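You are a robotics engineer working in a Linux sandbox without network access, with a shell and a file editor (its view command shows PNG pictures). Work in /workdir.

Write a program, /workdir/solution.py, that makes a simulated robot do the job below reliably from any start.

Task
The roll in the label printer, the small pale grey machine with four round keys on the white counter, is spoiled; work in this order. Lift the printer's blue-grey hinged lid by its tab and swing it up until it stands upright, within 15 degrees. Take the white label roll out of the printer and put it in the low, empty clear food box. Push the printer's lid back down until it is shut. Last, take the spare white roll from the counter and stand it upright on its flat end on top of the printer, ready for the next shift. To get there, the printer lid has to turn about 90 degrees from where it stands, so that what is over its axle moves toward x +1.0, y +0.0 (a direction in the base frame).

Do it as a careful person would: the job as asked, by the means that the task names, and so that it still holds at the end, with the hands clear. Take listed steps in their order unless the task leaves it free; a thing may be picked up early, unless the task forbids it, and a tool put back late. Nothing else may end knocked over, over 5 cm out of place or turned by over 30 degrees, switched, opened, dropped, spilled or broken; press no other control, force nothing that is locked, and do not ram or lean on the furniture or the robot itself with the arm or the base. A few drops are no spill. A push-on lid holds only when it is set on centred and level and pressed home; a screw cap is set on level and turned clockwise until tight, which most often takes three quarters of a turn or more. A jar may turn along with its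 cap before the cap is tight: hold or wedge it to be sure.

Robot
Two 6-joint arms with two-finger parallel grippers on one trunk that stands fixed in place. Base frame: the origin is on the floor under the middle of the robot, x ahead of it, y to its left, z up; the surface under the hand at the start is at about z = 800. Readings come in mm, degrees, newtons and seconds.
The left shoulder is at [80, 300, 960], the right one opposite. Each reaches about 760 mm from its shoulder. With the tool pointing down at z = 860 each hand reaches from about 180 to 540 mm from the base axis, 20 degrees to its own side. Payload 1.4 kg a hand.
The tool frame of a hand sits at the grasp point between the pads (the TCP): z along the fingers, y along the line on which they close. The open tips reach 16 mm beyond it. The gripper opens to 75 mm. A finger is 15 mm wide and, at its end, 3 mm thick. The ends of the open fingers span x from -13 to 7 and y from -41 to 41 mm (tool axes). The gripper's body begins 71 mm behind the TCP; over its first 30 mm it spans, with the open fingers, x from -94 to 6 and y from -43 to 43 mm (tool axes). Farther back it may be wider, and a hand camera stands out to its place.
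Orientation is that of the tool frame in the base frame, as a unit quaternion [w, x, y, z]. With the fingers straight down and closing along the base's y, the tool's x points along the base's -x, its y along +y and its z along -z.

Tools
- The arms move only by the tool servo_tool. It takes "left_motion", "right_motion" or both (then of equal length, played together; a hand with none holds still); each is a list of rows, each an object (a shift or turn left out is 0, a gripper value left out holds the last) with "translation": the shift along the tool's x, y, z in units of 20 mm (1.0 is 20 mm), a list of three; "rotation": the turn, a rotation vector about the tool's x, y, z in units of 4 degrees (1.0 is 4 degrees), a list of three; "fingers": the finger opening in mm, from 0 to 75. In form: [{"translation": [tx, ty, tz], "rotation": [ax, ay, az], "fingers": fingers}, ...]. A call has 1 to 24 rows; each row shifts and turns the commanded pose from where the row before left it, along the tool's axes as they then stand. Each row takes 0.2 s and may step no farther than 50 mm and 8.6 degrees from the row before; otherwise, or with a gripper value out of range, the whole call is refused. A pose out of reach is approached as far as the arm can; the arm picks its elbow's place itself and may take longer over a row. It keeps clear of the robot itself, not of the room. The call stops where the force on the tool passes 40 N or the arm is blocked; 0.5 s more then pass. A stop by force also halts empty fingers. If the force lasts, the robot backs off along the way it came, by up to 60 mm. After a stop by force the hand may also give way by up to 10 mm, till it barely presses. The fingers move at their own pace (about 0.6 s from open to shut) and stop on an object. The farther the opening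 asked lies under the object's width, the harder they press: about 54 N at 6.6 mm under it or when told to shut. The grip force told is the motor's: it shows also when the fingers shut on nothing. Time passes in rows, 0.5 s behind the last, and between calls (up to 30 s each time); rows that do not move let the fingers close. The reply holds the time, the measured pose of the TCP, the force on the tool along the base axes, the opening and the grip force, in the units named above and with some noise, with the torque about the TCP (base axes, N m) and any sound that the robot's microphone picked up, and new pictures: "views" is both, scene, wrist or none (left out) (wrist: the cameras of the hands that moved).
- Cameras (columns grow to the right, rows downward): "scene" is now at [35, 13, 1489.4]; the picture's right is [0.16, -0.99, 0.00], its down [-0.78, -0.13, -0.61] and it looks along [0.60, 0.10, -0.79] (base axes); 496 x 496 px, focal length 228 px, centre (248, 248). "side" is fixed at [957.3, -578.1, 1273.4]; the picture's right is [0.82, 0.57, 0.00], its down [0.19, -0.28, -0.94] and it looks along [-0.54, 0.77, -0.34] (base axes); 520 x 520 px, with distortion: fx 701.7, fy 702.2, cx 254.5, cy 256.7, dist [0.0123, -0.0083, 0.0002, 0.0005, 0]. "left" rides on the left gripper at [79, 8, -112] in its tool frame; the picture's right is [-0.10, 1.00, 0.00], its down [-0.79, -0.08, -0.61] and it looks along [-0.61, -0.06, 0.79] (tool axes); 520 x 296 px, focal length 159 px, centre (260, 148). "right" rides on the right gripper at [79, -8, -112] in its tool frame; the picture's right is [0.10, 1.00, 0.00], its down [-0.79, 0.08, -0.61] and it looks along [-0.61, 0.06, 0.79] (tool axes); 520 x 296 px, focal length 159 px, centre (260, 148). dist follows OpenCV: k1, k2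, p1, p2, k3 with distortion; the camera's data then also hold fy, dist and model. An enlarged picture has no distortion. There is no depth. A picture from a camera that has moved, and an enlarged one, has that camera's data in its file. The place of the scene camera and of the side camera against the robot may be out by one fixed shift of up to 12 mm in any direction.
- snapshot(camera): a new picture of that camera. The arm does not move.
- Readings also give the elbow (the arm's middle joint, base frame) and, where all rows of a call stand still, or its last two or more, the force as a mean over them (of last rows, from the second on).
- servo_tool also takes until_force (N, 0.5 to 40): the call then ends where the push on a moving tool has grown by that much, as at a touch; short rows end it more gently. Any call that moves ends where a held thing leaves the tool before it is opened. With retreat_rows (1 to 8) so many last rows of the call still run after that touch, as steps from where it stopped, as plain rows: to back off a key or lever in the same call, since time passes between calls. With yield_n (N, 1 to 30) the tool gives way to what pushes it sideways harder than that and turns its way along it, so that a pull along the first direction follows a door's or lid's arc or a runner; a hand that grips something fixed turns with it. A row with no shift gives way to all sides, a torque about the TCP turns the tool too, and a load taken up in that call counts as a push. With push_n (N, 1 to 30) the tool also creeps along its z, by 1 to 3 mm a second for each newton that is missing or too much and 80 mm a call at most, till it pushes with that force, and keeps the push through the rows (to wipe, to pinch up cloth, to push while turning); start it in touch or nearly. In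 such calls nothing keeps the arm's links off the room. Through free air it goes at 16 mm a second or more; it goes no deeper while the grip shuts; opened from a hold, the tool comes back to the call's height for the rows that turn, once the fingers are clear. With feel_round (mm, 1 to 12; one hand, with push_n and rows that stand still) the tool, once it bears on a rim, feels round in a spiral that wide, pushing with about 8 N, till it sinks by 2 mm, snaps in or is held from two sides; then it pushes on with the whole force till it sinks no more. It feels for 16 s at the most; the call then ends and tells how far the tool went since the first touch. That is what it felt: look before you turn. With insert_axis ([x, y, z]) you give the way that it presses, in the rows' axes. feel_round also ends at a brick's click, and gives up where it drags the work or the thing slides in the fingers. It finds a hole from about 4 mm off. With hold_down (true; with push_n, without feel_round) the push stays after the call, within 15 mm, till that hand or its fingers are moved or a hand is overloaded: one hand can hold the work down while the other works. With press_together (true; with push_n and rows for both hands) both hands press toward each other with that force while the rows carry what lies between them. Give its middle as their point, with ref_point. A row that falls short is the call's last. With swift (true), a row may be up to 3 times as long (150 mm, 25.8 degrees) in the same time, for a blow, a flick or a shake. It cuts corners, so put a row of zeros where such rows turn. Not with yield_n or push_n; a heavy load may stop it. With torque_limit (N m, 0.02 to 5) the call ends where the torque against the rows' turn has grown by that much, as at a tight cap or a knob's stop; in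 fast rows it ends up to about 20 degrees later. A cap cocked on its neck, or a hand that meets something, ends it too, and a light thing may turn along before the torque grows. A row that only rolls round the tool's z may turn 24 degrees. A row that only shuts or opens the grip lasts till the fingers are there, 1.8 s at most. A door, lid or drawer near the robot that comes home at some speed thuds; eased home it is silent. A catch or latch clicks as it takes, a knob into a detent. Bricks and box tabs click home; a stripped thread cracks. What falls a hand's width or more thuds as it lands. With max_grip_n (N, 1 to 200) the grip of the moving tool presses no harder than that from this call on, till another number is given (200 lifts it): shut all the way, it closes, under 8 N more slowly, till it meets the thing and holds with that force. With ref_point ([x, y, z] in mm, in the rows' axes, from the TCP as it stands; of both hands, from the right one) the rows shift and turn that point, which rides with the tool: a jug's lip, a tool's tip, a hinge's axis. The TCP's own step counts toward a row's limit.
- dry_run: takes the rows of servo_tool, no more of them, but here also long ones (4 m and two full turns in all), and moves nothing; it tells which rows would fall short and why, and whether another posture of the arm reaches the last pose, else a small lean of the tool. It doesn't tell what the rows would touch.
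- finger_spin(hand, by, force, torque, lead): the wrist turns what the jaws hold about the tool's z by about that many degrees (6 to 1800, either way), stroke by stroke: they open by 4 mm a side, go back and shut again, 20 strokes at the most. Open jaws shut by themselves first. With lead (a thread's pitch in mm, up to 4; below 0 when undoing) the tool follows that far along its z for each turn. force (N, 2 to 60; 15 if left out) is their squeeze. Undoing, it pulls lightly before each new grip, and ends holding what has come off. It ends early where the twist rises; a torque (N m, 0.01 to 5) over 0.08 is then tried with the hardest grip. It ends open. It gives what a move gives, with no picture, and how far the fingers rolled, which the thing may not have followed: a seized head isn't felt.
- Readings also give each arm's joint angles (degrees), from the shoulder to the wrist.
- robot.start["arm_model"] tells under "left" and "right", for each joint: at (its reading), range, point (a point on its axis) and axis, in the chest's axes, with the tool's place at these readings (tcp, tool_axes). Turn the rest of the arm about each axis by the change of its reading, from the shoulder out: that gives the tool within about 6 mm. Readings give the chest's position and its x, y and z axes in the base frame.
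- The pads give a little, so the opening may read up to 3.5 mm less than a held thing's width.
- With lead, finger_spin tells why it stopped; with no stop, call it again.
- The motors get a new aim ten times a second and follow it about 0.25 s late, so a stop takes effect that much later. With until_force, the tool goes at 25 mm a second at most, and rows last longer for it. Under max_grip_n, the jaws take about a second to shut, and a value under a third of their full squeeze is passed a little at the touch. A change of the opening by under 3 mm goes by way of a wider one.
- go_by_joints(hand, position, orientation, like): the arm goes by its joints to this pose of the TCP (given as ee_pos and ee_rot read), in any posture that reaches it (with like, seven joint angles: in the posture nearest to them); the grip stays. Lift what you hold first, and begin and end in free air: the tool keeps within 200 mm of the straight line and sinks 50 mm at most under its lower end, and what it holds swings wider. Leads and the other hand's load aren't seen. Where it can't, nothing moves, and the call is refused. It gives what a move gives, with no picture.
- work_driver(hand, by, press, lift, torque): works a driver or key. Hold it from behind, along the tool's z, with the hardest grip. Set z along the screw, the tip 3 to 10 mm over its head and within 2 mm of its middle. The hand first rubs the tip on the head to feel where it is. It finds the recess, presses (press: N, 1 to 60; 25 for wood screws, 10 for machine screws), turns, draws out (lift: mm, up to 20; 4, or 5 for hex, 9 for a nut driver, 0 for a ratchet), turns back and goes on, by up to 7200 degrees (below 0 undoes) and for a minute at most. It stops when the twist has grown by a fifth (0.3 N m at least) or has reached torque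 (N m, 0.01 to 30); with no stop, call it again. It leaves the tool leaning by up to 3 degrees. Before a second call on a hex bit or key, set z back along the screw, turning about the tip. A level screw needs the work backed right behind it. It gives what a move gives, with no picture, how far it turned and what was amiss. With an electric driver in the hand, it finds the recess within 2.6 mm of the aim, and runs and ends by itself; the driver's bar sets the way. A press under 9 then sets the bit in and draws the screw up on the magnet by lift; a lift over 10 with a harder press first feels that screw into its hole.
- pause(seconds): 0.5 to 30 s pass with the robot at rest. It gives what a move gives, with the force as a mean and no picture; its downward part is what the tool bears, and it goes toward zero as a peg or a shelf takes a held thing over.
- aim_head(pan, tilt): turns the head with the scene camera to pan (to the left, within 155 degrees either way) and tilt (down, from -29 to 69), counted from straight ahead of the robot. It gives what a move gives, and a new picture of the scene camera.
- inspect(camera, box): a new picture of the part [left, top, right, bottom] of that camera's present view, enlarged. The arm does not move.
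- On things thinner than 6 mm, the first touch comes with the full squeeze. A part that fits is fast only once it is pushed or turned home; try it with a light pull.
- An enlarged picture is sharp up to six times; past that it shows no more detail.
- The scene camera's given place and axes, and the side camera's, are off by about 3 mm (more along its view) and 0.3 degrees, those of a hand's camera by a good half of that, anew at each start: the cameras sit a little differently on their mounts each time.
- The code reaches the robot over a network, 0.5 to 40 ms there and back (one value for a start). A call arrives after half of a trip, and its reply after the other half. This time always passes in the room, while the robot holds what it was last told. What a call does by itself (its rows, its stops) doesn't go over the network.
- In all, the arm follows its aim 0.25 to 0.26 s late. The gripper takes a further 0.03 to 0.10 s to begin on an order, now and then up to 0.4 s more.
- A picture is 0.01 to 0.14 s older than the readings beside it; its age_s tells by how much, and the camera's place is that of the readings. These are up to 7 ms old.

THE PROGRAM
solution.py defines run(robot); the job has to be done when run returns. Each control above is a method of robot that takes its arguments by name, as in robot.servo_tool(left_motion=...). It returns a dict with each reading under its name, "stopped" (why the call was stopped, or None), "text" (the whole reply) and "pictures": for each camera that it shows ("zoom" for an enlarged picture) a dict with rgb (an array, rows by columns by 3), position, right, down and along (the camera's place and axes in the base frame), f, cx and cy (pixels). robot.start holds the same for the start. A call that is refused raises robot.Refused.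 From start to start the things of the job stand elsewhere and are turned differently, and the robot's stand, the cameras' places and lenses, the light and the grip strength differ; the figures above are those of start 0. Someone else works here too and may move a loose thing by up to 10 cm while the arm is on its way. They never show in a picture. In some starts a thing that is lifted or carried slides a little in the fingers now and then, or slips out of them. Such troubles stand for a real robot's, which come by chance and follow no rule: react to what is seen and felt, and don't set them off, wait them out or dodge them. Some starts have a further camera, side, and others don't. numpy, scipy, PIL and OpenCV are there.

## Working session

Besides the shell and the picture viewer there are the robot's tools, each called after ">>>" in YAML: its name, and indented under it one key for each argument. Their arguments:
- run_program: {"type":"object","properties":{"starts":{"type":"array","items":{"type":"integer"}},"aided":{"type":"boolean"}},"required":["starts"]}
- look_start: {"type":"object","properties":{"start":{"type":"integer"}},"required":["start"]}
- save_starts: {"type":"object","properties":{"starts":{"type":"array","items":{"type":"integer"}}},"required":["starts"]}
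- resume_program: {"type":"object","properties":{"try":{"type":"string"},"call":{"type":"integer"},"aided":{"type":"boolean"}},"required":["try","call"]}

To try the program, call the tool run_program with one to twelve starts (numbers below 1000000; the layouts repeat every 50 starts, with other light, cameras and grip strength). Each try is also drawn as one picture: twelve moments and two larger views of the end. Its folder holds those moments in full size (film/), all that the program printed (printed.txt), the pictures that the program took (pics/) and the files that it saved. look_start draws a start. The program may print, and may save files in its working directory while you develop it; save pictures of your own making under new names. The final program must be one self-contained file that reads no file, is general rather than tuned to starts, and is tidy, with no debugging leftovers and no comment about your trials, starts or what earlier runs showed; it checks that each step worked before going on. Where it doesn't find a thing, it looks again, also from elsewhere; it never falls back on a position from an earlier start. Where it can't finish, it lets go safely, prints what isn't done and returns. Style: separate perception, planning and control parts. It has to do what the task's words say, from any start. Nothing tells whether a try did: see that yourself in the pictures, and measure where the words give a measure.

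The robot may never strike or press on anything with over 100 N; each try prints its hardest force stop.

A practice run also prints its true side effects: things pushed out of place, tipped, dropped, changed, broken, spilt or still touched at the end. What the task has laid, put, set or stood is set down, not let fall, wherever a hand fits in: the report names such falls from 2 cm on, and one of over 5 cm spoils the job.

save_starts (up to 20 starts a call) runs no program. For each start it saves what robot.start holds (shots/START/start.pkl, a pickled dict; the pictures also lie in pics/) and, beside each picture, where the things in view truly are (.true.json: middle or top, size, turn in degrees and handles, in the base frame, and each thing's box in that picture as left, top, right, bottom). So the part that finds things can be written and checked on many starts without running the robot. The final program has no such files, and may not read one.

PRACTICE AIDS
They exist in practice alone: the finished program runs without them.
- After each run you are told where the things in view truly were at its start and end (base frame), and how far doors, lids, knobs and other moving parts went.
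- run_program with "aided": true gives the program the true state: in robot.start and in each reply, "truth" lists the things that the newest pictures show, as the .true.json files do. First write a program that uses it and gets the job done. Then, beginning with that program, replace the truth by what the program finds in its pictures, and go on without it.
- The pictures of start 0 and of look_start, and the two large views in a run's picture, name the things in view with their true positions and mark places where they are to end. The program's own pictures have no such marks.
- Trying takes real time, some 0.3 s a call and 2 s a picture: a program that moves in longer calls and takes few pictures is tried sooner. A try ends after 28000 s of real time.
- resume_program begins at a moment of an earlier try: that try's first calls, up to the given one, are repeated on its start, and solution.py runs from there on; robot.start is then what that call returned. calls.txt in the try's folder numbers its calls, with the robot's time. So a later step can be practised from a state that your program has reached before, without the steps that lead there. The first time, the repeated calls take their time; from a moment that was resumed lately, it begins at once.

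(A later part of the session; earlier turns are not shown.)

>>> run_program:
  starts: [1018,1019,1020,1021,1022,1023,1024,1025,1026,1027,1028,1029]

```text
start 1018: the program ran to its end; ended at 362 s after 177 calls; force stops 0; side effects: none; picture: runs/026_start1018/film.png
truly, at the start (base frame, mm): printer lid middle [554.0, 17.0, 889.0], turned to -0.0 degrees (shut 0.0, open 105.0); sample box middle [550.0, 309.0, 830.0], turned -122.0 degrees; label roll middle [563.0, -131.0, 829.0], turned 45.0 degrees; label printer middle [490.0, 23.0, 842.0], turned -96.0 degrees; biscuit price key middle [436.0, 85.0, 887.0], slid to -0.0 (shut 0.0, open 2.0); ink pad middle [650.0, -280.0, 808.0], turned -90.0 degrees; rusk price key middle [432.0, 48.0, 887.0], slid to -0.0 (shut 0.0, open 2.0); print key middle [425.0, -27.0, 887.0], slid to -0.0 (shut 0.0, open 2.0); sweets price key middle [428.0, 11.0, 887.0], slid to -0.0 (shut 0.0, open 2.0); rubber stamp middle [650.0, -140.0, 839.0], turned -90.0 degrees; left counter drawer middle [570.0, 210.0, 645.0], slid to 0.0 (shut 0.0, open 380.0); right counter drawer middle [570.0, -470.0, 645.0], slid to 0.0 (shut 0.0, open 380.0); shop scale tare button middle [746.0, 310.0, 864.0], slid to -0.0 (shut 0.0, open 2.0); old price card middle [747.0, -290.0, 800.0], turned -90.0 degrees; microfibre cloth middle [571.0, -631.0, 803.0], its own corners [[405.0, -461.0, 803.0], [403.0, -785.0, 804.0], [726.0, -793.0, 803.0], [728.0, -470.0, 805.0]], 100% lying open; empty roll core middle [725.0, -95.0, 808.0], turned 16.0 degrees
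truly, at the end (base frame, mm): printer lid middle [554.0, 17.0, 889.0], turned to -0.0 degrees (shut 0.0, open 105.0); label roll middle [554.0, 308.0, 831.0], turned 146.0 degrees; sample box middle [550.0, 309.0, 830.0], turned -122.0 degrees; label roll middle [551.0, 21.0, 919.0], turned 21.0 degrees; label printer middle [490.0, 23.0, 842.0], turned -96.0 degrees; microfibre cloth middle [571.0, -631.0, 803.0], its own corners [[405.0, -461.0, 803.0], [403.0, -785.0, 804.0], [726.0, -793.0, 803.0], [728.0, -470.0, 805.0]], 100% lying open; biscuit price key middle [436.0, 85.0, 887.0], slid to -0.0 (shut 0.0, open 2.0); scan key middle [565.0, 710.0, 829.0], slid to -0.0 (shut 0.0, open 2.0)
truly, parts that move: printer lid turns from 0 (shut) to 105 (open) degrees: -0 at the start, -0 to 89.9 on the way, -0 at the end; biscuit price key slides from 0 (shut) to 2 (open) mm: -0 at the start, -0 to -0 on the way, -0 at the end; rusk price key slides from 0 (shut) to 2 (open) mm: -0 at the start, -0 to -0 on the way, -0 at the end; print key slides from 0 (shut) to 2 (open) mm: -0 at the start, -0 to -0 on the way, -0 at the end; sweets price key slides from 0 (shut) to 2 (open) mm: -0 at the start, -0 to -0 on the way, -0 at the end; left counter drawer slides from 0 (shut) to 380 (open) mm: 0 at the start, 0 to 0 on the way, 0 at the end; right counter drawer slides from 0 (shut) to 380 (open) mm: 0 at the start, 0 to 0 on the way, 0 at the end; shop scale tare button slides from 0 (shut) to 2 (open) mm: -0 at the start, -0 to -0 on the way, -0 at the end
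Done.

start 1019: the program ran to its end; ended at 338 s after 179 calls; force stops 0; side effects: none; picture: runs/026_start1019/film.png
truly, at the start (base frame, mm): printer lid middle [562.0, -77.0, 889.0], turned to -0.0 degrees (shut 0.0, open 105.0); sample box middle [496.0, 258.0, 830.0], turned -91.0 degrees; label roll middle [499.0, -253.0, 829.0], turned 80.0 degrees; label printer middle [521.0, -26.0, 843.0], turned -141.0 degrees; label printer plug middle [573.0, -192.0, 821.0], turned -92.0 degrees; label printer cord middle [597.0, -164.0, 813.0]; biscuit price key middle [528.0, 55.0, 887.0], slid to -0.0 (shut 0.0, open 2.0); rusk price key middle [498.0, 32.0, 887.0], slid to -0.0 (shut 0.0, open 2.0); print key middle [440.0, -15.0, 887.0], slid to -0.0 (shut 0.0, open 2.0); sweets price key middle [469.0, 8.0, 887.0], slid to -0.0 (shut 0.0, open 2.0); rubber stamp middle [700.0, -290.0, 839.0], turned -90.0 degrees; ink pad middle [700.0, -430.0, 808.0], turned -90.0 degrees; scan key middle [615.0, 560.0, 829.0], slid to -0.0 (shut 0.0, open 2.0); price checker middle [630.0, 560.0, 814.0], turned -90.0 degrees; empty roll core middle [775.0, -245.0, 808.0], turned -150.0 degrees; left counter drawer middle [620.0, 60.0, 645.0], slid to 0.0 (shut 0.0, open 380.0)
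truly, at the end (base frame, mm): printer lid middle [561.0, -77.0, 889.0], turned to -0.0 degrees (shut 0.0, open 105.0); label roll middle [498.0, 260.0, 831.0], turned -153.0 degrees; sample box middle [496.0, 258.0, 830.0], turned -91.0 degrees; label roll middle [565.0, -76.0, 920.0], turned 71.0 degrees; label printer middle [521.0, -26.0, 843.0], turned -141.0 degrees; scan key middle [615.0, 560.0, 829.0], slid to -0.0 (shut 0.0, open 2.0); price checker middle [630.0, 560.0, 814.0], turned -90.0 degrees
truly, parts that move: printer lid turns from 0 (shut) to 105 (open) degrees: -0 at the start, -0 to 89.1 on the way, -0 at the end; biscuit price key slides from 0 (shut) to 2 (open) mm: -0 at the start, -0 to -0 on the way, -0 at the end; rusk price key slides from 0 (shut) to 2 (open) mm: -0 at the start, -0 to -0 on the way, -0 at the end; print key slides from 0 (shut) to 2 (open) mm: -0 at the start, -0 to -0 on the way, -0 at the end; sweets price key slides from 0 (shut) to 2 (open) mm: -0 at the start, -0 to -0 on the way, -0 at the end; scan key slides from 0 (shut) to 2 (open) mm: -0 at the start, -0 to -0 on the way, -0 at the end; left counter drawer slides from 0 (shut) to 380 (open) mm: 0 at the start, 0 to 0 on the way, 0 at the end; shop scale tare button slides from 0 (shut) to 2 (open) mm: -0 at the start, -0 to -0 on the way, -0 at the end
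Done.

start 1020: the program ran to its end; ended at 295 s after 152 calls; force stops 0; side effects: none; picture: runs/026_start1020/film.png
truly, at the start (base frame, mm): printer lid middle [493.0, -34.0, 889.0], turned to -0.0 degrees (shut 0.0, open 105.0); sample box middle [461.0, 364.0, 830.0], turned -59.0 degrees; label roll middle [419.0, -300.0, 829.0], turned 162.0 degrees; label printer middle [430.0, -22.0, 842.0], turned -101.0 degrees; ink pad middle [600.0, -330.0, 808.0], turned -90.0 degrees; rubber stamp middle [600.0, -190.0, 839.0], turned -90.0 degrees; print key middle [360.0, -65.0, 887.0], slid to -0.0 (shut 0.0, open 2.0); biscuit price key middle [383.0, 45.0, 887.0], slid to -0.0 (shut 0.0, open 2.0); sweets price key middle [368.0, -28.0, 887.0], slid to -0.0 (shut 0.0, open 2.0); rusk price key middle [375.0, 9.0, 887.0], slid to -0.0 (shut 0.0, open 2.0); shop scale tare button middle [696.0, 260.0, 864.0], slid to -0.0 (shut 0.0, open 2.0); left counter drawer middle [520.0, 160.0, 645.0], slid to 0.0 (shut 0.0, open 380.0); old price card middle [697.0, -340.0, 800.0], turned -90.0 degrees; empty roll core middle [674.0, -145.0, 808.0], turned 41.0 degrees; label printer cord middle [647.0, -101.0, 814.0]; right counter drawer middle [520.0, -520.0, 645.0], slid to 0.0 (shut 0.0, open 380.0)
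truly, at the end (base frame, mm): printer lid middle [493.0, -34.0, 889.0], turned to -0.0 degrees (shut 0.0, open 105.0); label roll middle [465.0, 365.0, 831.0], turned 36.0 degrees; sample box middle [461.0, 364.0, 830.0], turned -59.0 degrees; label roll middle [496.0, -32.0, 919.0], turned -168.0 degrees; label printer middle [430.0, -22.0, 842.0], turned -101.0 degrees; scan key middle [515.0, 660.0, 829.0], slid to -0.0 (shut 0.0, open 2.0); price checker middle [530.0, 660.0, 814.0], turned -90.0 degrees; microfibre cloth middle [521.0, -681.0, 803.0], its own corners [[355.0, -511.0, 803.0], [353.0, -835.0, 804.0], [676.0, -843.0, 803.0], [678.0, -520.0, 805.0]], 100% lying open; ink pad middle [600.0, -330.0, 808.0], turned -90.0 degrees; print key middle [360.0, -65.0, 887.0], slid to -0.0 (shut 0.0, open 2.0); biscuit price key middle [383.0, 45.0, 887.0], slid to -0.0 (shut 0.0, open 2.0)
truly, parts that move: printer lid turns from 0 (shut) to 105 (open) degrees: -0 at the start, -0 to 88.3 on the way, -0 at the end; print key slides from 0 (shut) to 2 (open) mm: -0 at the start, -0 to -0 on the way, -0 at the end; biscuit price key slides from 0 (shut) to 2 (open) mm: -0 at the start, -0 to -0 on the way, -0 at the end; sweets price key slides from 0 (shut) to 2 (open) mm: -0 at the start, -0 to -0 on the way, -0 at the end; rusk price key slides from 0 (shut) to 2 (open) mm: -0 at the start, -0 to -0 on the way, -0 at the end; shop scale tare button slides from 0 (shut) to 2 (open) mm: -0 at the start, -0 to -0 on the way, -0 at the end; left counter drawer slides from 0 (shut) to 380 (open) mm: 0 at the start, 0 to 0 on the way, 0 at the end; right counter drawer slides from 0 (shut) to 380 (open) mm: 0 at the start, 0 to 0 on the way, 0 at the end
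Done.

start 1021: the program ran to its end; ended at 388 s after 194 calls; force stops 0; side effects: none; picture: runs/026_start1021/film.png
truly, at the start (base frame, mm): printer lid middle [557.0, 30.0, 889.0], turned to -0.0 degrees (shut 0.0, open 105.0); sample box middle [407.0, 271.0, 830.0], turned 158.0 degrees; label roll middle [466.0, -128.0, 829.0], turned -4.0 degrees; label printer middle [493.0, 24.0, 842.0], turned -85.0 degrees; ink pad middle [600.0, -330.0, 808.0], turned -90.0 degrees; biscuit price key middle [428.0, 74.0, 887.0], slid to -0.0 (shut 0.0, open 2.0); rubber stamp middle [600.0, -190.0, 839.0], turned -90.0 degrees; rusk price key middle [432.0, 37.0, 887.0], slid to -0.0 (shut 0.0, open 2.0); print key middle [438.0, -38.0, 887.0], slid to -0.0 (shut 0.0, open 2.0); sweets price key middle [435.0, 0.0, 887.0], slid to -0.0 (shut 0.0, open 2.0); shop scale tare button middle [696.0, 260.0, 864.0], slid to -0.0 (shut 0.0, open 2.0); left counter drawer middle [520.0, 160.0, 645.0], slid to 0.0 (shut 0.0, open 380.0); old price card middle [697.0, -340.0, 800.0], turned -90.0 degrees; empty roll core middle [675.0, -145.0, 808.0], turned -150.0 degrees; right counter drawer middle [520.0, -520.0, 645.0], slid to 0.0 (shut 0.0, open 380.0); label printer cord middle [706.0, -94.0, 813.0]
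truly, at the end (base frame, mm): printer lid middle [557.0, 30.0, 889.0], turned to -0.0 degrees (shut 0.0, open 105.0); label roll middle [406.0, 268.0, 831.0], turned -109.0 degrees; sample box middle [407.0, 271.0, 830.0], turned 158.0 degrees; label roll middle [558.0, 31.0, 919.0], turned -25.0 degrees; label printer middle [493.0, 24.0, 842.0], turned -85.0 degrees; scan key middle [515.0, 660.0, 829.0], slid to -0.0 (shut 0.0, open 2.0); price checker middle [530.0, 660.0, 814.0], turned -90.0 degrees; ink pad middle [600.0, -330.0, 808.0], turned -90.0 degrees; microfibre cloth middle [521.0, -681.0, 803.0], its own corners [[355.0, -511.0, 803.0], [353.0, -835.0, 804.0], [676.0, -843.0, 803.0], [678.0, -520.0, 805.0]], 100% lying open; biscuit price key middle [428.0, 74.0, 887.0], slid to -0.0 (shut 0.0, open 2.0)
truly, parts that move: printer lid turns from 0 (shut) to 105 (open) degrees: -0 at the start, -0 to 87.5 on the way, -0 at the end; biscuit price key slides from 0 (shut) to 2 (open) mm: -0 at the start, -0 to -0 on the way, -0 at the end; rusk price key slides from 0 (shut) to 2 (open) mm: -0 at the start, -0 to -0 on the way, -0 at the end; print key slides from 0 (shut) to 2 (open) mm: -0 at the start, -0 to -0 on the way, -0 at the end; sweets price key slides from 0 (shut) to 2 (open) mm: -0 at the start, -0 to -0 on the way, -0 at the end; shop scale tare button slides from 0 (shut) to 2 (open) mm: -0 at the start, -0 to -0 on the way, -0 at the end; left counter drawer slides from 0 (shut) to 380 (open) mm: 0 at the start, 0 to 0 on the way, 0 at the end; right counter drawer slides from 0 (shut) to 380 (open) mm: 0 at the start, 0 to 0 on the way, 0 at the end
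Done.

start 1022: the program ran to its end; ended at 337 s after 166 calls; force stops 0; side effects: none; picture: runs/026_start1022/film.png
truly, at the start (base frame, mm): printer lid middle [592.0, 143.0, 889.0], turned to -0.0 degrees (shut 0.0, open 105.0); sample box middle [537.0, 383.0, 830.0], turned -6.0 degrees; label roll middle [417.0, -189.0, 829.0], turned -80.0 degrees; label printer middle [535.0, 112.0, 842.0], turned -62.0 degrees; biscuit price key middle [456.0, 134.0, 887.0], slid to -0.0 (shut 0.0, open 2.0); rusk price key middle [474.0, 101.0, 887.0], slid to -0.0 (shut 0.0, open 2.0); ink pad middle [650.0, -330.0, 808.0], turned -90.0 degrees; sweets price key middle [491.0, 68.0, 887.0], slid to -0.0 (shut 0.0, open 2.0); rubber stamp middle [650.0, -190.0, 839.0], turned -90.0 degrees; print key middle [509.0, 34.0, 887.0], slid to -0.0 (shut 0.0, open 2.0); left counter drawer middle [570.0, 160.0, 645.0], slid to 0.0 (shut 0.0, open 380.0); shop scale tare button middle [746.0, 260.0, 864.0], slid to -0.0 (shut 0.0, open 2.0); old price card middle [747.0, -340.0, 800.0], turned -90.0 degrees; right counter drawer middle [570.0, -520.0, 645.0], slid to 0.0 (shut 0.0, open 380.0); empty roll core middle [725.0, -145.0, 808.0], turned -150.0 degrees; scan key middle [565.0, 660.0, 829.0], slid to -0.0 (shut 0.0, open 2.0)
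truly, at the end (base frame, mm): printer lid middle [592.0, 143.0, 889.0], turned to -0.0 degrees (shut 0.0, open 105.0); label roll middle [530.0, 381.0, 831.0], turned -103.0 degrees; sample box middle [537.0, 383.0, 830.0], turned -6.0 degrees; label roll middle [592.0, 142.0, 919.0], turned -46.0 degrees; label printer middle [535.0, 112.0, 842.0], turned -62.0 degrees; biscuit price key middle [456.0, 134.0, 887.0], slid to -0.0 (shut 0.0, open 2.0); scan key middle [565.0, 660.0, 829.0], slid to -0.0 (shut 0.0, open 2.0); rusk price key middle [474.0, 101.0, 887.0], slid to -0.0 (shut 0.0, open 2.0); microfibre cloth middle [571.0, -681.0, 803.0], its own corners [[405.0, -511.0, 803.0], [403.0, -835.0, 804.0], [726.0, -843.0, 803.0], [728.0, -520.0, 805.0]], 100% lying open
truly, parts that move: printer lid turns from 0 (shut) to 105 (open) degrees: -0 at the start, -0 to 93.9 on the way, -0 at the end; biscuit price key slides from 0 (shut) to 2 (open) mm: -0 at the start, -0 to -0 on the way, -0 at the end; rusk price key slides from 0 (shut) to 2 (open) mm: -0 at the start, -0 to -0 on the way, -0 at the end; sweets price key slides from 0 (shut) to 2 (open) mm: -0 at the start, -0 to -0 on the way, -0 at the end; print key slides from 0 (shut) to 2 (open) mm: -0 at the start, -0 to -0 on the way, -0 at the end; left counter drawer slides from 0 (shut) to 380 (open) mm: 0 at the start, 0 to 0 on the way, 0 at the end; shop scale tare button slides from 0 (shut) to 2 (open) mm: -0 at the start, -0 to -0 on the way, -0 at the end; right counter drawer slides from 0 (shut) to 380 (open) mm: 0 at the start, 0 to 0 on the way, 0 at the end
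Done.

start 1023: the program ran to its end; ended at 334 s after 168 calls; force stops 0; side effects: none; picture: runs/026_start1023/film.png
truly, at the start (base frame, mm): printer lid middle [569.0, -38.0, 889.0], turned to -0.0 degrees (shut 0.0, open 105.0); sample box middle [535.0, 307.0, 830.0], turned -158.0 degrees; label roll middle [487.0, -187.0, 829.0], turned 85.0 degrees; label printer middle [513.0, -7.0, 842.0], turned -119.0 degrees; biscuit price key middle [489.0, 71.0, 887.0], slid to -0.0 (shut 0.0, open 2.0); ink pad middle [650.0, -330.0, 808.0], turned -90.0 degrees; rusk price key middle [470.0, 39.0, 887.0], slid to -0.0 (shut 0.0, open 2.0); print key middle [434.0, -27.0, 887.0], slid to -0.0 (shut 0.0, open 2.0); rubber stamp middle [650.0, -190.0, 839.0], turned -90.0 degrees; sweets price key middle [452.0, 6.0, 887.0], slid to -0.0 (shut 0.0, open 2.0); left counter drawer middle [570.0, 160.0, 645.0], slid to 0.0 (shut 0.0, open 380.0); shop scale tare button middle [746.0, 260.0, 864.0], slid to -0.0 (shut 0.0, open 2.0); label printer cord middle [692.0, -104.0, 814.0]; old price card middle [747.0, -340.0, 800.0], turned -90.0 degrees; right counter drawer middle [570.0, -520.0, 645.0], slid to 0.0 (shut 0.0, open 380.0); empty roll core middle [725.0, -145.0, 808.0], turned -150.0 degrees
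truly, at the end (base frame, mm): printer lid middle [569.0, -38.0, 889.0], turned to -0.0 degrees (shut 0.0, open 105.0); label roll middle [528.0, 314.0, 831.0], turned 123.0 degrees; sample box middle [534.0, 314.0, 830.0], turned -154.0 degrees; label roll middle [572.0, -38.0, 919.0], turned 89.0 degrees; label printer middle [513.0, -7.0, 842.0], turned -119.0 degrees; scan key middle [565.0, 660.0, 829.0], slid to -0.0 (shut 0.0, open 2.0); price checker middle [580.0, 660.0, 814.0], turned -90.0 degrees
truly, parts that move: printer lid turns from 0 (shut) to 105 (open) degrees: -0 at the start, -0 to 88.7 on the way, -0 at the end; biscuit price key slides from 0 (shut) to 2 (open) mm: -0 at the start, -0 to -0 on the way, -0 at the end; rusk price key slides from 0 (shut) to 2 (open) mm: -0 at the start, -0 to -0 on the way, -0 at the end; print key slides from 0 (shut) to 2 (open) mm: -0 at the start, -0 to -0 on the way, -0 at the end; sweets price key slides from 0 (shut) to 2 (open) mm: -0 at the start, -0 to -0 on the way, -0 at the end; left counter drawer slides from 0 (shut) to 380 (open) mm: 0 at the start, 0 to 0 on the way, 0 at the end; shop scale tare button slides from 0 (shut) to 2 (open) mm: -0 at the start, -0 to -0 on the way, -0 at the end; right counter drawer slides from 0 (shut) to 380 (open) mm: 0 at the start, 0 to 0 on the way, 0 at the end
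Done.

start 1024: the program ran to its end; ended at 370 s after 185 calls; force stops 0; side effects: none; picture: runs/026_start1024/film.png
truly, at the start (base frame, mm): printer lid middle [497.0, 101.0, 889.0], turned to -0.0 degrees (shut 0.0, open 105.0); sample box middle [456.0, 305.0, 830.0], turned 172.0 degrees; label roll middle [468.0, -286.0, 829.0], turned -168.0 degrees; label printer middle [461.0, 48.0, 842.0], turned -34.0 degrees; ink pad middle [600.0, -330.0, 808.0], turned -90.0 degrees; rubber stamp middle [600.0, -190.0, 839.0], turned -90.0 degrees; biscuit price key middle [381.0, 30.0, 887.0], slid to -0.0 (shut 0.0, open 2.0); print key middle [474.0, -33.0, 887.0], slid to -0.0 (shut 0.0, open 2.0); rusk price key middle [412.0, 9.0, 887.0], slid to -0.0 (shut 0.0, open 2.0); sweets price key middle [443.0, -12.0, 887.0], slid to -0.0 (shut 0.0, open 2.0); shop scale tare button middle [696.0, 260.0, 864.0], slid to -0.0 (shut 0.0, open 2.0); left counter drawer middle [520.0, 160.0, 645.0], slid to 0.0 (shut 0.0, open 380.0); old price card middle [697.0, -340.0, 800.0], turned -90.0 degrees; empty roll core middle [675.0, -145.0, 808.0], turned -150.0 degrees; right counter drawer middle [520.0, -520.0, 645.0], slid to 0.0 (shut 0.0, open 380.0); sweets scoop middle [770.0, -340.0, 821.0], turned -90.0 degrees
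truly, at the end (base frame, mm): printer lid middle [497.0, 101.0, 889.0], turned to -0.0 degrees (shut 0.0, open 105.0); label roll middle [455.0, 304.0, 831.0], turned -101.0 degrees; sample box middle [456.0, 305.0, 830.0], turned 172.0 degrees; label roll middle [502.0, 104.0, 919.0], turned -125.0 degrees; label printer middle [461.0, 48.0, 842.0], turned -34.0 degrees; scan key middle [515.0, 660.0, 829.0], slid to -0.0 (shut 0.0, open 2.0); price checker middle [530.0, 660.0, 814.0], turned -90.0 degrees; microfibre cloth middle [521.0, -681.0, 803.0], its own corners [[355.0, -511.0, 803.0], [353.0, -835.0, 804.0], [676.0, -843.0, 803.0], [678.0, -520.0, 805.0]], 100% lying open; ink pad middle [600.0, -330.0, 808.0], turned -90.0 degrees
truly, parts that move: printer lid turns from 0 (shut) to 105 (open) degrees: -0 at the start, -0 to 90.4 on the way, -0 at the end; biscuit price key slides from 0 (shut) to 2 (open) mm: -0 at the start, -0 to -0 on the way, -0 at the end; print key slides from 0 (shut) to 2 (open) mm: -0 at the start, -0 to -0 on the way, -0 at the end; rusk price key slides from 0 (shut) to 2 (open) mm: -0 at the start, -0 to -0 on the way, -0 at the end; sweets price key slides from 0 (shut) to 2 (open) mm: -0 at the start, -0 to -0 on the way, -0 at the end; shop scale tare button slides from 0 (shut) to 2 (open) mm: -0 at the start, -0 to -0 on the way, -0 at the end; left counter drawer slides from 0 (shut) to 380 (open) mm: 0 at the start, 0 to 0 on the way, 0 at the end; right counter drawer slides from 0 (shut) to 380 (open) mm: 0 at the start, 0 to 0 on the way, 0 at the end
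Done.

start 1025: the program ran to its end; ended at 381 s after 184 calls; force stops 0; side effects: none; picture: runs/026_start1025/film.png
truly, at the start (base frame, mm): printer lid middle [582.0, 17.0, 889.0], turned to -0.0 degrees (shut 0.0, open 105.0); sample box middle [472.0, 355.0, 830.0], turned 81.0 degrees; label roll middle [511.0, -247.0, 829.0], turned -48.0 degrees; label printer middle [518.0, 20.0, 842.0], turned -93.0 degrees; biscuit price key middle [461.0, 79.0, 887.0], slid to -0.0 (shut 0.0, open 2.0); ink pad middle [650.0, -280.0, 808.0], turned -90.0 degrees; rusk price key middle [459.0, 41.0, 887.0], slid to -0.0 (shut 0.0, open 2.0); print key middle [455.0, -34.0, 887.0], slid to -0.0 (shut 0.0, open 2.0); sweets price key middle [457.0, 4.0, 887.0], slid to -0.0 (shut 0.0, open 2.0); rubber stamp middle [650.0, -140.0, 839.0], turned -90.0 degrees; left counter drawer middle [570.0, 210.0, 645.0], slid to 0.0 (shut 0.0, open 380.0); right counter drawer middle [570.0, -470.0, 645.0], slid to 0.0 (shut 0.0, open 380.0); shop scale tare button middle [746.0, 310.0, 864.0], slid to -0.0 (shut 0.0, open 2.0); old price card middle [747.0, -290.0, 800.0], turned -90.0 degrees; microfibre cloth middle [571.0, -631.0, 803.0], its own corners [[405.0, -461.0, 803.0], [403.0, -785.0, 804.0], [726.0, -793.0, 803.0], [728.0, -470.0, 805.0]], 100% lying open; empty roll core middle [725.0, -95.0, 808.0], turned 179.0 degrees
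truly, at the end (base frame, mm): printer lid middle [582.0, 17.0, 889.0], turned to -0.0 degrees (shut 0.0, open 105.0); label roll middle [477.0, 359.0, 831.0], turned -148.0 degrees; sample box middle [472.0, 355.0, 830.0], turned 81.0 degrees; label roll middle [581.0, 18.0, 919.0], turned -13.0 degrees; label printer middle [518.0, 20.0, 842.0], turned -93.0 degrees; microfibre cloth middle [571.0, -631.0, 803.0], its own corners [[405.0, -461.0, 803.0], [403.0, -785.0, 804.0], [726.0, -793.0, 803.0], [728.0, -470.0, 805.0]], 100% lying open; biscuit price key middle [461.0, 79.0, 887.0], slid to -0.0 (shut 0.0, open 2.0)
truly, parts that move: printer lid turns from 0 (shut) to 105 (open) degrees: -0 at the start, -0 to 88.8 on the way, -0 at the end; biscuit price key slides from 0 (shut) to 2 (open) mm: -0 at the start, -0 to -0 on the way, -0 at the end; rusk price key slides from 0 (shut) to 2 (open) mm: -0 at the start, -0 to -0 on the way, -0 at the end; print key slides from 0 (shut) to 2 (open) mm: -0 at the start, -0 to -0 on the way, -0 at the end; sweets price key slides from 0 (shut) to 2 (open) mm: -0 at the start, -0 to -0 on the way, -0 at the end; left counter drawer slides from 0 (shut) to 380 (open) mm: 0 at the start, 0 to 0 on the way, 0 at the end; right counter drawer slides from 0 (shut) to 380 (open) mm: 0 at the start, 0 to 0 on the way, 0 at the end; shop scale tare button slides from 0 (shut) to 2 (open) mm: -0 at the start, -0 to -0 on the way, -0 at the end
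Done.

start 1026: the program ran to its end; ended at 373 s after 194 calls; force stops 0; side effects: none; picture: runs/026_start1026/film.png
truly, at the start (base frame, mm): printer lid middle [571.0, 31.0, 889.0], turned to -0.0 degrees (shut 0.0, open 105.0); sample box middle [584.0, 318.0, 830.0], turned 121.0 degrees; label roll middle [477.0, -181.0, 829.0], turned 153.0 degrees; label printer middle [510.0, 51.0, 842.0], turned -108.0 degrees; biscuit price key middle [471.0, 123.0, 887.0], slid to -0.0 (shut 0.0, open 2.0); rusk price key middle [460.0, 88.0, 887.0], slid to -0.0 (shut 0.0, open 2.0); ink pad middle [650.0, -280.0, 808.0], turned -90.0 degrees; sweets price key middle [448.0, 52.0, 887.0], slid to -0.0 (shut 0.0, open 2.0); print key middle [436.0, 16.0, 887.0], slid to -0.0 (shut 0.0, open 2.0); rubber stamp middle [650.0, -140.0, 839.0], turned -90.0 degrees; left counter drawer middle [570.0, 210.0, 645.0], slid to 0.0 (shut 0.0, open 380.0); right counter drawer middle [570.0, -470.0, 645.0], slid to 0.0 (shut 0.0, open 380.0); shop scale tare button middle [746.0, 310.0, 864.0], slid to -0.0 (shut 0.0, open 2.0); old price card middle [747.0, -290.0, 800.0], turned -90.0 degrees; empty roll core middle [710.0, -132.0, 808.0], turned 93.0 degrees; microfibre cloth middle [571.0, -631.0, 803.0], its own corners [[405.0, -461.0, 803.0], [403.0, -785.0, 804.0], [726.0, -793.0, 803.0], [728.0, -470.0, 805.0]], 100% lying open
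truly, at the end (base frame, mm): printer lid middle [571.0, 31.0, 889.0], turned to -0.0 degrees (shut 0.0, open 105.0); label roll middle [584.0, 318.0, 831.0], turned 27.0 degrees; sample box middle [584.0, 318.0, 830.0], turned 121.0 degrees; label roll middle [572.0, 26.0, 919.0], turned 166.0 degrees; label printer middle [510.0, 51.0, 842.0], turned -108.0 degrees; biscuit price key middle [471.0, 123.0, 887.0], slid to -0.0 (shut 0.0, open 2.0); microfibre cloth middle [571.0, -631.0, 803.0], its own corners [[405.0, -461.0, 803.0], [403.0, -785.0, 804.0], [726.0, -793.0, 803.0], [728.0, -470.0, 805.0]], 100% lying open; rusk price key middle [460.0, 87.0, 887.0], slid to -0.0 (shut 0.0, open 2.0)
truly, parts that move: printer lid turns from 0 (shut) to 105 (open) degrees: -0 at the start, -0 to 92.6 on the way, -0 at the end; biscuit price key slides from 0 (shut) to 2 (open) mm: -0 at the start, -0 to -0 on the way, -0 at the end; rusk price key slides from 0 (shut) to 2 (open) mm: -0 at the start, -0 to -0 on the way, -0 at the end; sweets price key slides from 0 (shut) to 2 (open) mm: -0 at the start, -0 to -0 on the way, -0 at the end; print key slides from 0 (shut) to 2 (open) mm: -0 at the start, -0 to -0 on the way, -0 at the end; left counter drawer slides from 0 (shut) to 380 (open) mm: 0 at the start, 0 to 0 on the way, 0 at the end; right counter drawer slides from 0 (shut) to 380 (open) mm: 0 at the start, 0 to 0 on the way, 0 at the end; shop scale tare button slides from 0 (shut) to 2 (open) mm: -0 at the start, -0 to -0 on the way, -0 at the end
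Done.

start 1027: the program ran to its end; ended at 417 s after 211 calls; force stops 0; side effects: none; picture: runs/026_start1027/film.png
truly, at the start (base frame, mm): printer lid middle [604.0, 93.0, 889.0], turned to -0.0 degrees (shut 0.0, open 105.0); sample box middle [487.0, 309.0, 830.0], turned 129.0 degrees; label roll middle [576.0, -205.0, 829.0], turned 174.0 degrees; label printer middle [545.0, 67.0, 842.0], turned -67.0 degrees; biscuit price key middle [468.0, 95.0, 887.0], slid to -0.0 (shut 0.0, open 2.0); rusk price key middle [482.0, 61.0, 887.0], slid to -0.0 (shut 0.0, open 2.0); sweets price key middle [497.0, 26.0, 887.0], slid to -0.0 (shut 0.0, open 2.0); ink pad middle [700.0, -330.0, 808.0], turned -90.0 degrees; print key middle [512.0, -8.0, 887.0], slid to -0.0 (shut 0.0, open 2.0); rubber stamp middle [700.0, -190.0, 839.0], turned -90.0 degrees; left counter drawer middle [620.0, 160.0, 645.0], slid to 0.0 (shut 0.0, open 380.0); right counter drawer middle [620.0, -520.0, 645.0], slid to 0.0 (shut 0.0, open 380.0); shop scale tare button middle [796.0, 260.0, 864.0], slid to -0.0 (shut 0.0, open 2.0); old price card middle [797.0, -340.0, 800.0], turned -90.0 degrees; empty roll core middle [775.0, -145.0, 808.0], turned -150.0 degrees; scan key middle [615.0, 660.0, 829.0], slid to -0.0 (shut 0.0, open 2.0)
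truly, at the end (base frame, mm): printer lid middle [604.0, 93.0, 889.0], turned to -0.0 degrees (shut 0.0, open 105.0); label roll middle [487.0, 310.0, 831.0], turned -137.0 degrees; sample box middle [487.0, 309.0, 830.0], turned 129.0 degrees; label roll middle [602.0, 90.0, 919.0], turned -128.0 degrees; label printer middle [545.0, 67.0, 842.0], turned -67.0 degrees; biscuit price key middle [468.0, 95.0, 887.0], slid to -0.0 (shut 0.0, open 2.0)
truly, parts that move: printer lid turns from 0 (shut) to 105 (open) degrees: -0 at the start, -0 to 93.3 on the way, -0 at the end; biscuit price key slides from 0 (shut) to 2 (open) mm: -0 at the start, -0 to -0 on the way, -0 at the end; rusk price key slides from 0 (shut) to 2 (open) mm: -0 at the start, -0 to -0 on the way, -0 at the end; sweets price key slides from 0 (shut) to 2 (open) mm: -0 at the start, -0 to -0 on the way, -0 at the end; print key slides from 0 (shut) to 2 (open) mm: -0 at the start, -0 to -0 on the way, -0 at the end; left counter drawer slides from 0 (shut) to 380 (open) mm: 0 at the start, 0 to 0 on the way, 0 at the end; right counter drawer slides from 0 (shut) to 380 (open) mm: 0 at the start, 0 to 0 on the way, 0 at the end; shop scale tare button slides from 0 (shut) to 2 (open) mm: -0 at the start, -0 to -0 on the way, -0 at the end
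Done.

start 1028: the program ran to its end; ended at 381 s after 189 calls; force stops 0; side effects: none; picture: runs/026_start1028/film.png
truly, at the start (base frame, mm): printer lid middle [591.0, 153.0, 889.0], turned to -0.0 degrees (shut 0.0, open 105.0); sample box middle [531.0, 363.0, 830.0], turned -172.0 degrees; label roll middle [421.0, -319.0, 829.0], turned 15.0 degrees; label printer middle [532.0, 127.0, 842.0], turned -67.0 degrees; biscuit price key middle [455.0, 155.0, 887.0], slid to -0.0 (shut 0.0, open 2.0); rusk price key middle [469.0, 121.0, 887.0], slid to -0.0 (shut 0.0, open 2.0); sweets price key middle [484.0, 86.0, 887.0], slid to -0.0 (shut 0.0, open 2.0); ink pad middle [650.0, -330.0, 808.0], turned -90.0 degrees; print key middle [499.0, 52.0, 887.0], slid to -0.0 (shut 0.0, open 2.0); rubber stamp middle [650.0, -190.0, 839.0], turned -90.0 degrees; left counter drawer middle [570.0, 160.0, 645.0], slid to 0.0 (shut 0.0, open 380.0); shop scale tare button middle [746.0, 260.0, 864.0], slid to -0.0 (shut 0.0, open 2.0); old price card middle [747.0, -340.0, 800.0], turned -90.0 degrees; right counter drawer middle [570.0, -520.0, 645.0], slid to 0.0 (shut 0.0, open 380.0); empty roll core middle [725.0, -145.0, 808.0], turned -150.0 degrees; scan key middle [565.0, 660.0, 829.0], slid to -0.0 (shut 0.0, open 2.0)
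truly, at the end (base frame, mm): printer lid middle [591.0, 153.0, 889.0], turned to -0.0 degrees (shut 0.0, open 105.0); label roll middle [523.0, 352.0, 831.0], turned -92.0 degrees; sample box middle [533.0, 358.0, 830.0], turned -174.0 degrees; label roll middle [590.0, 150.0, 919.0], turned 71.0 degrees; label printer middle [532.0, 127.0, 842.0], turned -67.0 degrees; biscuit price key middle [455.0, 155.0, 887.0], slid to -0.0 (shut 0.0, open 2.0); rusk price key middle [470.0, 121.0, 887.0], slid to -0.0 (shut 0.0, open 2.0); scan key middle [565.0, 660.0, 829.0], slid to -0.0 (shut 0.0, open 2.0); price checker middle [580.0, 660.0, 814.0], turned -90.0 degrees
truly, parts that move: printer lid turns from 0 (shut) to 105 (open) degrees: -0 at the start, -0 to 86.7 on the way, -0 at the end; biscuit price key slides from 0 (shut) to 2 (open) mm: -0 at the start, -0 to -0 on the way, -0 at the end; rusk price key slides from 0 (shut) to 2 (open) mm: -0 at the start, -0 to -0 on the way, -0 at the end; sweets price key slides from 0 (shut) to 2 (open) mm: -0 at the start, -0 to -0 on the way, -0 at the end; print key slides from 0 (shut) to 2 (open) mm: -0 at the start, -0 to -0 on the way, -0 at the end; left counter drawer slides from 0 (shut) to 380 (open) mm: 0 at the start, 0 to 0 on the way, 0 at the end; shop scale tare button slides from 0 (shut) to 2 (open) mm: -0 at the start, -0 to -0 on the way, -0 at the end; right counter drawer slides from 0 (shut) to 380 (open) mm: 0 at the start, 0 to 0 on the way, 0 at the end
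Looking again: the right arm has no room or reach for its next move.
Done.

start 1029: the program ran to its end; ended at 935 s after 486 calls; force stops 0; side effects: none; picture: runs/026_start1029/film.png
truly, at the start (base frame, mm): printer lid middle [518.0, 73.0, 889.0], turned to -0.0 degrees (shut 0.0, open 105.0); sample box middle [415.0, 377.0, 830.0], turned -142.0 degrees; label roll middle [368.0, -143.0, 829.0], turned 4.0 degrees; label printer middle [477.0, 123.0, 842.0], turned -140.0 degrees; biscuit price key middle [482.0, 204.0, 887.0], slid to -0.0 (shut 0.0, open 2.0); rusk price key middle [453.0, 180.0, 887.0], slid to -0.0 (shut 0.0, open 2.0); sweets price key middle [425.0, 156.0, 887.0], slid to -0.0 (shut 0.0, open 2.0); print key middle [396.0, 132.0, 887.0], slid to -0.0 (shut 0.0, open 2.0); ink pad middle [600.0, -330.0, 808.0], turned -90.0 degrees; rubber stamp middle [600.0, -190.0, 839.0], turned -90.0 degrees; shop scale tare button middle [696.0, 260.0, 864.0], slid to -0.0 (shut 0.0, open 2.0); left counter drawer middle [520.0, 160.0, 645.0], slid to 0.0 (shut 0.0, open 380.0); old price card middle [697.0, -340.0, 800.0], turned -90.0 degrees; empty roll core middle [675.0, -145.0, 808.0], turned -150.0 degrees; right counter drawer middle [520.0, -520.0, 645.0], slid to 0.0 (shut 0.0, open 380.0); label printer cord middle [628.0, -36.0, 816.0]
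truly, at the end (base frame, mm): printer lid middle [556.0, 28.0, 947.0], turned to 89.3 degrees (shut 0.0, open 105.0); label roll middle [389.0, 0.0, 827.0], turned 60.0 degrees; sample box middle [415.0, 377.0, 830.0], turned -142.0 degrees; label roll middle [368.0, -143.0, 829.0], turned 4.0 degrees; label printer middle [477.0, 123.0, 842.0], turned -140.0 degrees; rusk price key middle [453.0, 180.0, 887.0], slid to -0.0 (shut 0.0, open 2.0); biscuit price key middle [482.0, 204.0, 887.0], slid to -0.0 (shut 0.0, open 2.0); sweets price key middle [425.0, 156.0, 887.0], slid to -0.0 (shut 0.0, open 2.0); print key middle [396.0, 132.0, 887.0], slid to -0.0 (shut 0.0, open 2.0); scan key middle [515.0, 660.0, 829.0], slid to -0.0 (shut 0.0, open 2.0); price checker middle [530.0, 660.0, 814.0], turned -90.0 degrees; ink pad middle [600.0, -330.0, 808.0], turned -90.0 degrees; microfibre cloth middle [521.0, -681.0, 803.0], its own corners [[355.0, -511.0, 803.0], [353.0, -835.0, 804.0], [676.0, -843.0, 803.0], [678.0, -520.0, 805.0]], 100% lying open
truly, parts that move: printer lid turns from 0 (shut) to 105 (open) degrees: -0 at the start, -0 to 89.3 on the way, 89.3 at the end; biscuit price key slides from 0 (shut) to 2 (open) mm: -0 at the start, -0 to -0 on the way, -0 at the end; rusk price key slides from 0 (shut) to 2 (open) mm: -0 at the start, -0 to -0 on the way, -0 at the end; sweets price key slides from 0 (shut) to 2 (open) mm: -0 at the start, -0 to -0 on the way, -0 at the end; print key slides from 0 (shut) to 2 (open) mm: -0 at the start, -0 to -0 on the way, -0 at the end; shop scale tare button slides from 0 (shut) to 2 (open) mm: -0 at the start, -0 to -0 on the way, -0 at the end; left counter drawer slides from 0 (shut) to 380 (open) mm: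 0 at the start, 0 to 0 on the way, 0 at the end; right counter drawer slides from 0 (shut) to 380 (open) mm: 0 at the start, 0 to 0 on the way, 0 at the end
Looking again: the food box is not to be seen.
Looking again: the food box is not to be seen.
Looking again: the food box is not to be seen.
Looking again: the food box is not to be seen.
Looking again: the food box is not to be seen.
Looking again: the food box is not to be seen.
Looking again: the food box is not to be seen.
Looking again: the food box is not to be seen.
Stopped: several tries have failed. Not done: putting the old roll in the box; shutting the lid; leaving the printer in its place; standing the spare roll on the printer.
```

```bash
cd /workdir; cp solution.py dev/solution_026.py; ls runs/026_start1029/pics | sed -n 1,60p | tr '\n' ' '; echo; sed -n 60,112p runs/026_start1029/calls.txt | cut -c1-110; cat tools/show.py
```

```text
000_left.json 000_left.png 000_right.json 000_right.png 000_scene.json 000_scene.png 000_side.json 000_side.png 006_scene.json 006_scene.png 007_zoom.json 007_zoom.png 008_zoom.json 008_zoom.png 009_zoom.json 009_zoom.png 010_zoom.json 010_zoom.png 011_zoom.json 011_zoom.png 012_zoom.json 012_zoom.png 013_zoom.json 013_zoom.png 017_zoom.json 017_zoom.png 021_zoom.json 021_zoom.png 025_zoom.json 025_zoom.png 032_zoom.json 032_zoom.png 036_zoom.json 036_zoom.png 040_zoom.json 040_zoom.png 044_zoom.json 044_zoom.png 048_zoom.json 048_zoom.png 050_zoom.json 050_zoom.png 070_zoom.json 070_zoom.png 071_zoom.json 071_zoom.png 072_zoom.json 072_zoom.png 073_zoom.json 073_zoom.png 074_zoom.json 074_zoom.png 078_zoom.json 078_zoom.png 081_zoom.json 081_zoom.png 096_zoom.json 096_zoom.png 097_zoom.json 097_zoom.png 
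60 120.4 s servo_tool
61 121.3 s servo_tool
62 121.3 s inspect
63 127.1 s servo_tool
64 127.1 s inspect
65 128.9 s servo_tool
66 130.0 s servo_tool
67 131.1 s servo_tool
68 132.1 s servo_tool
69 133.0 s servo_tool
70 133.9 s servo_tool
71 134.8 s servo_tool
72 137.5 s servo_tool
73 140.4 s servo_tool
74 149.1 s servo_tool
75 150.8 s servo_tool
76 151.8 s servo_tool
77 151.8 s inspect
78 152.4 s inspect
79 153.1 s inspect
80 154.4 s inspect
81 155.4 s inspect
82 158.0 s aim_head
83 158.0 s inspect
84 158.7 s inspect
85 159.8 s inspect
86 160.9 s inspect
87 163.8 s aim_head
88 163.9 s inspect
89 164.6 s inspect
90 166.0 s inspect
91 167.1 s inspect
92 179.1 s servo_tool
93 182.4 s servo_tool
94 183.7 s servo_tool
95 184.7 s servo_tool
96 185.8 s servo_tool
97 186.7 s servo_tool
98 187.6 s servo_tool
99 189.1 s servo_tool
100 191.8 s servo_tool
101 197.2 s servo_tool
102 201.3 s servo_tool
103 202.6 s servo_tool
104 203.9 s aim_head
105 203.9 s inspect
106 204.7 s inspect
107 205.3 s inspect
108 206.7 s inspect
109 207.8 s inspect
110 209.5 s inspect
111 210.0 s inspect
112 210.7 s inspect
exec(open('/workdir/tools/util.py').read()); src()
ims=[]
for f in sys.argv[1:]:
    v,d=kept('/workdir/runs/'+f.replace(':','/v').replace('_','_start')+'.pkl'); im=canvas(v,1)
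    im=cv2.copyMakeBorder(im,0,max(0,500-im.shape[0]),0,max(0,520-im.shape[1]),0)[:500,:520]; cv2.putText(im,f,(4,14),0,.5,(0,0,255)); ims.append(im)
while len(ims)%3: ims.append(0*ims[0])
cv2.imwrite('/workdir/view/a.png',np.vstack([np.hstack(ims[i:i+3]) for i in range(0,len(ims),3)]))
```

```bash
cd /workdir; cat > tools/showp.py <<'E'
import sys,cv2,numpy as np,glob
ims=[]
for n in sys.argv[2:]:
    f=glob.glob(f'/workdir/runs/{sys.argv[1].replace("_","_start")}/pics/{int(n):03d}_*.png')[0]; im=cv2.imread(f)
    im=cv2.copyMakeBorder(im,0,max(0,500-im.shape[0]),0,max(0,520-im.shape[1]),0)[:500,:520].copy(); cv2.putText(im,n,(4,14),0,.5,(0,0,255)); ims.append(im)
while len(ims)%3: ims.append(0*ims[0])
cv2.imwrite('/workdir/view/a.png',np.vstack([np.hstack(ims[i:i+3]) for i in range(0,len(ims),3)]))
E
ls runs/026_start1029/pics/*.png | sed 's/.*\///' | sed -n 20,50p | tr '\n' ' '; python3 tools/showp.py 026_1029 9 72 96 97 99 100
```

```text
048_zoom.png 050_zoom.png 070_zoom.png 071_zoom.png 072_zoom.png 073_zoom.png 074_zoom.png 078_zoom.png 081_zoom.png 096_zoom.png 097_zoom.png 098_zoom.png 099_zoom.png 100_zoom.png 101_scene.png 102_zoom.png 103_zoom.png 104_zoom.png 105_zoom.png 106_scene.png 107_zoom.png 108_zoom.png 109_zoom.png 110_zoom.png 126_scene.png 127_zoom.png 128_zoom.png 129_zoom.png 130_zoom.png 131_zoom.png 132_zoom.png 
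```

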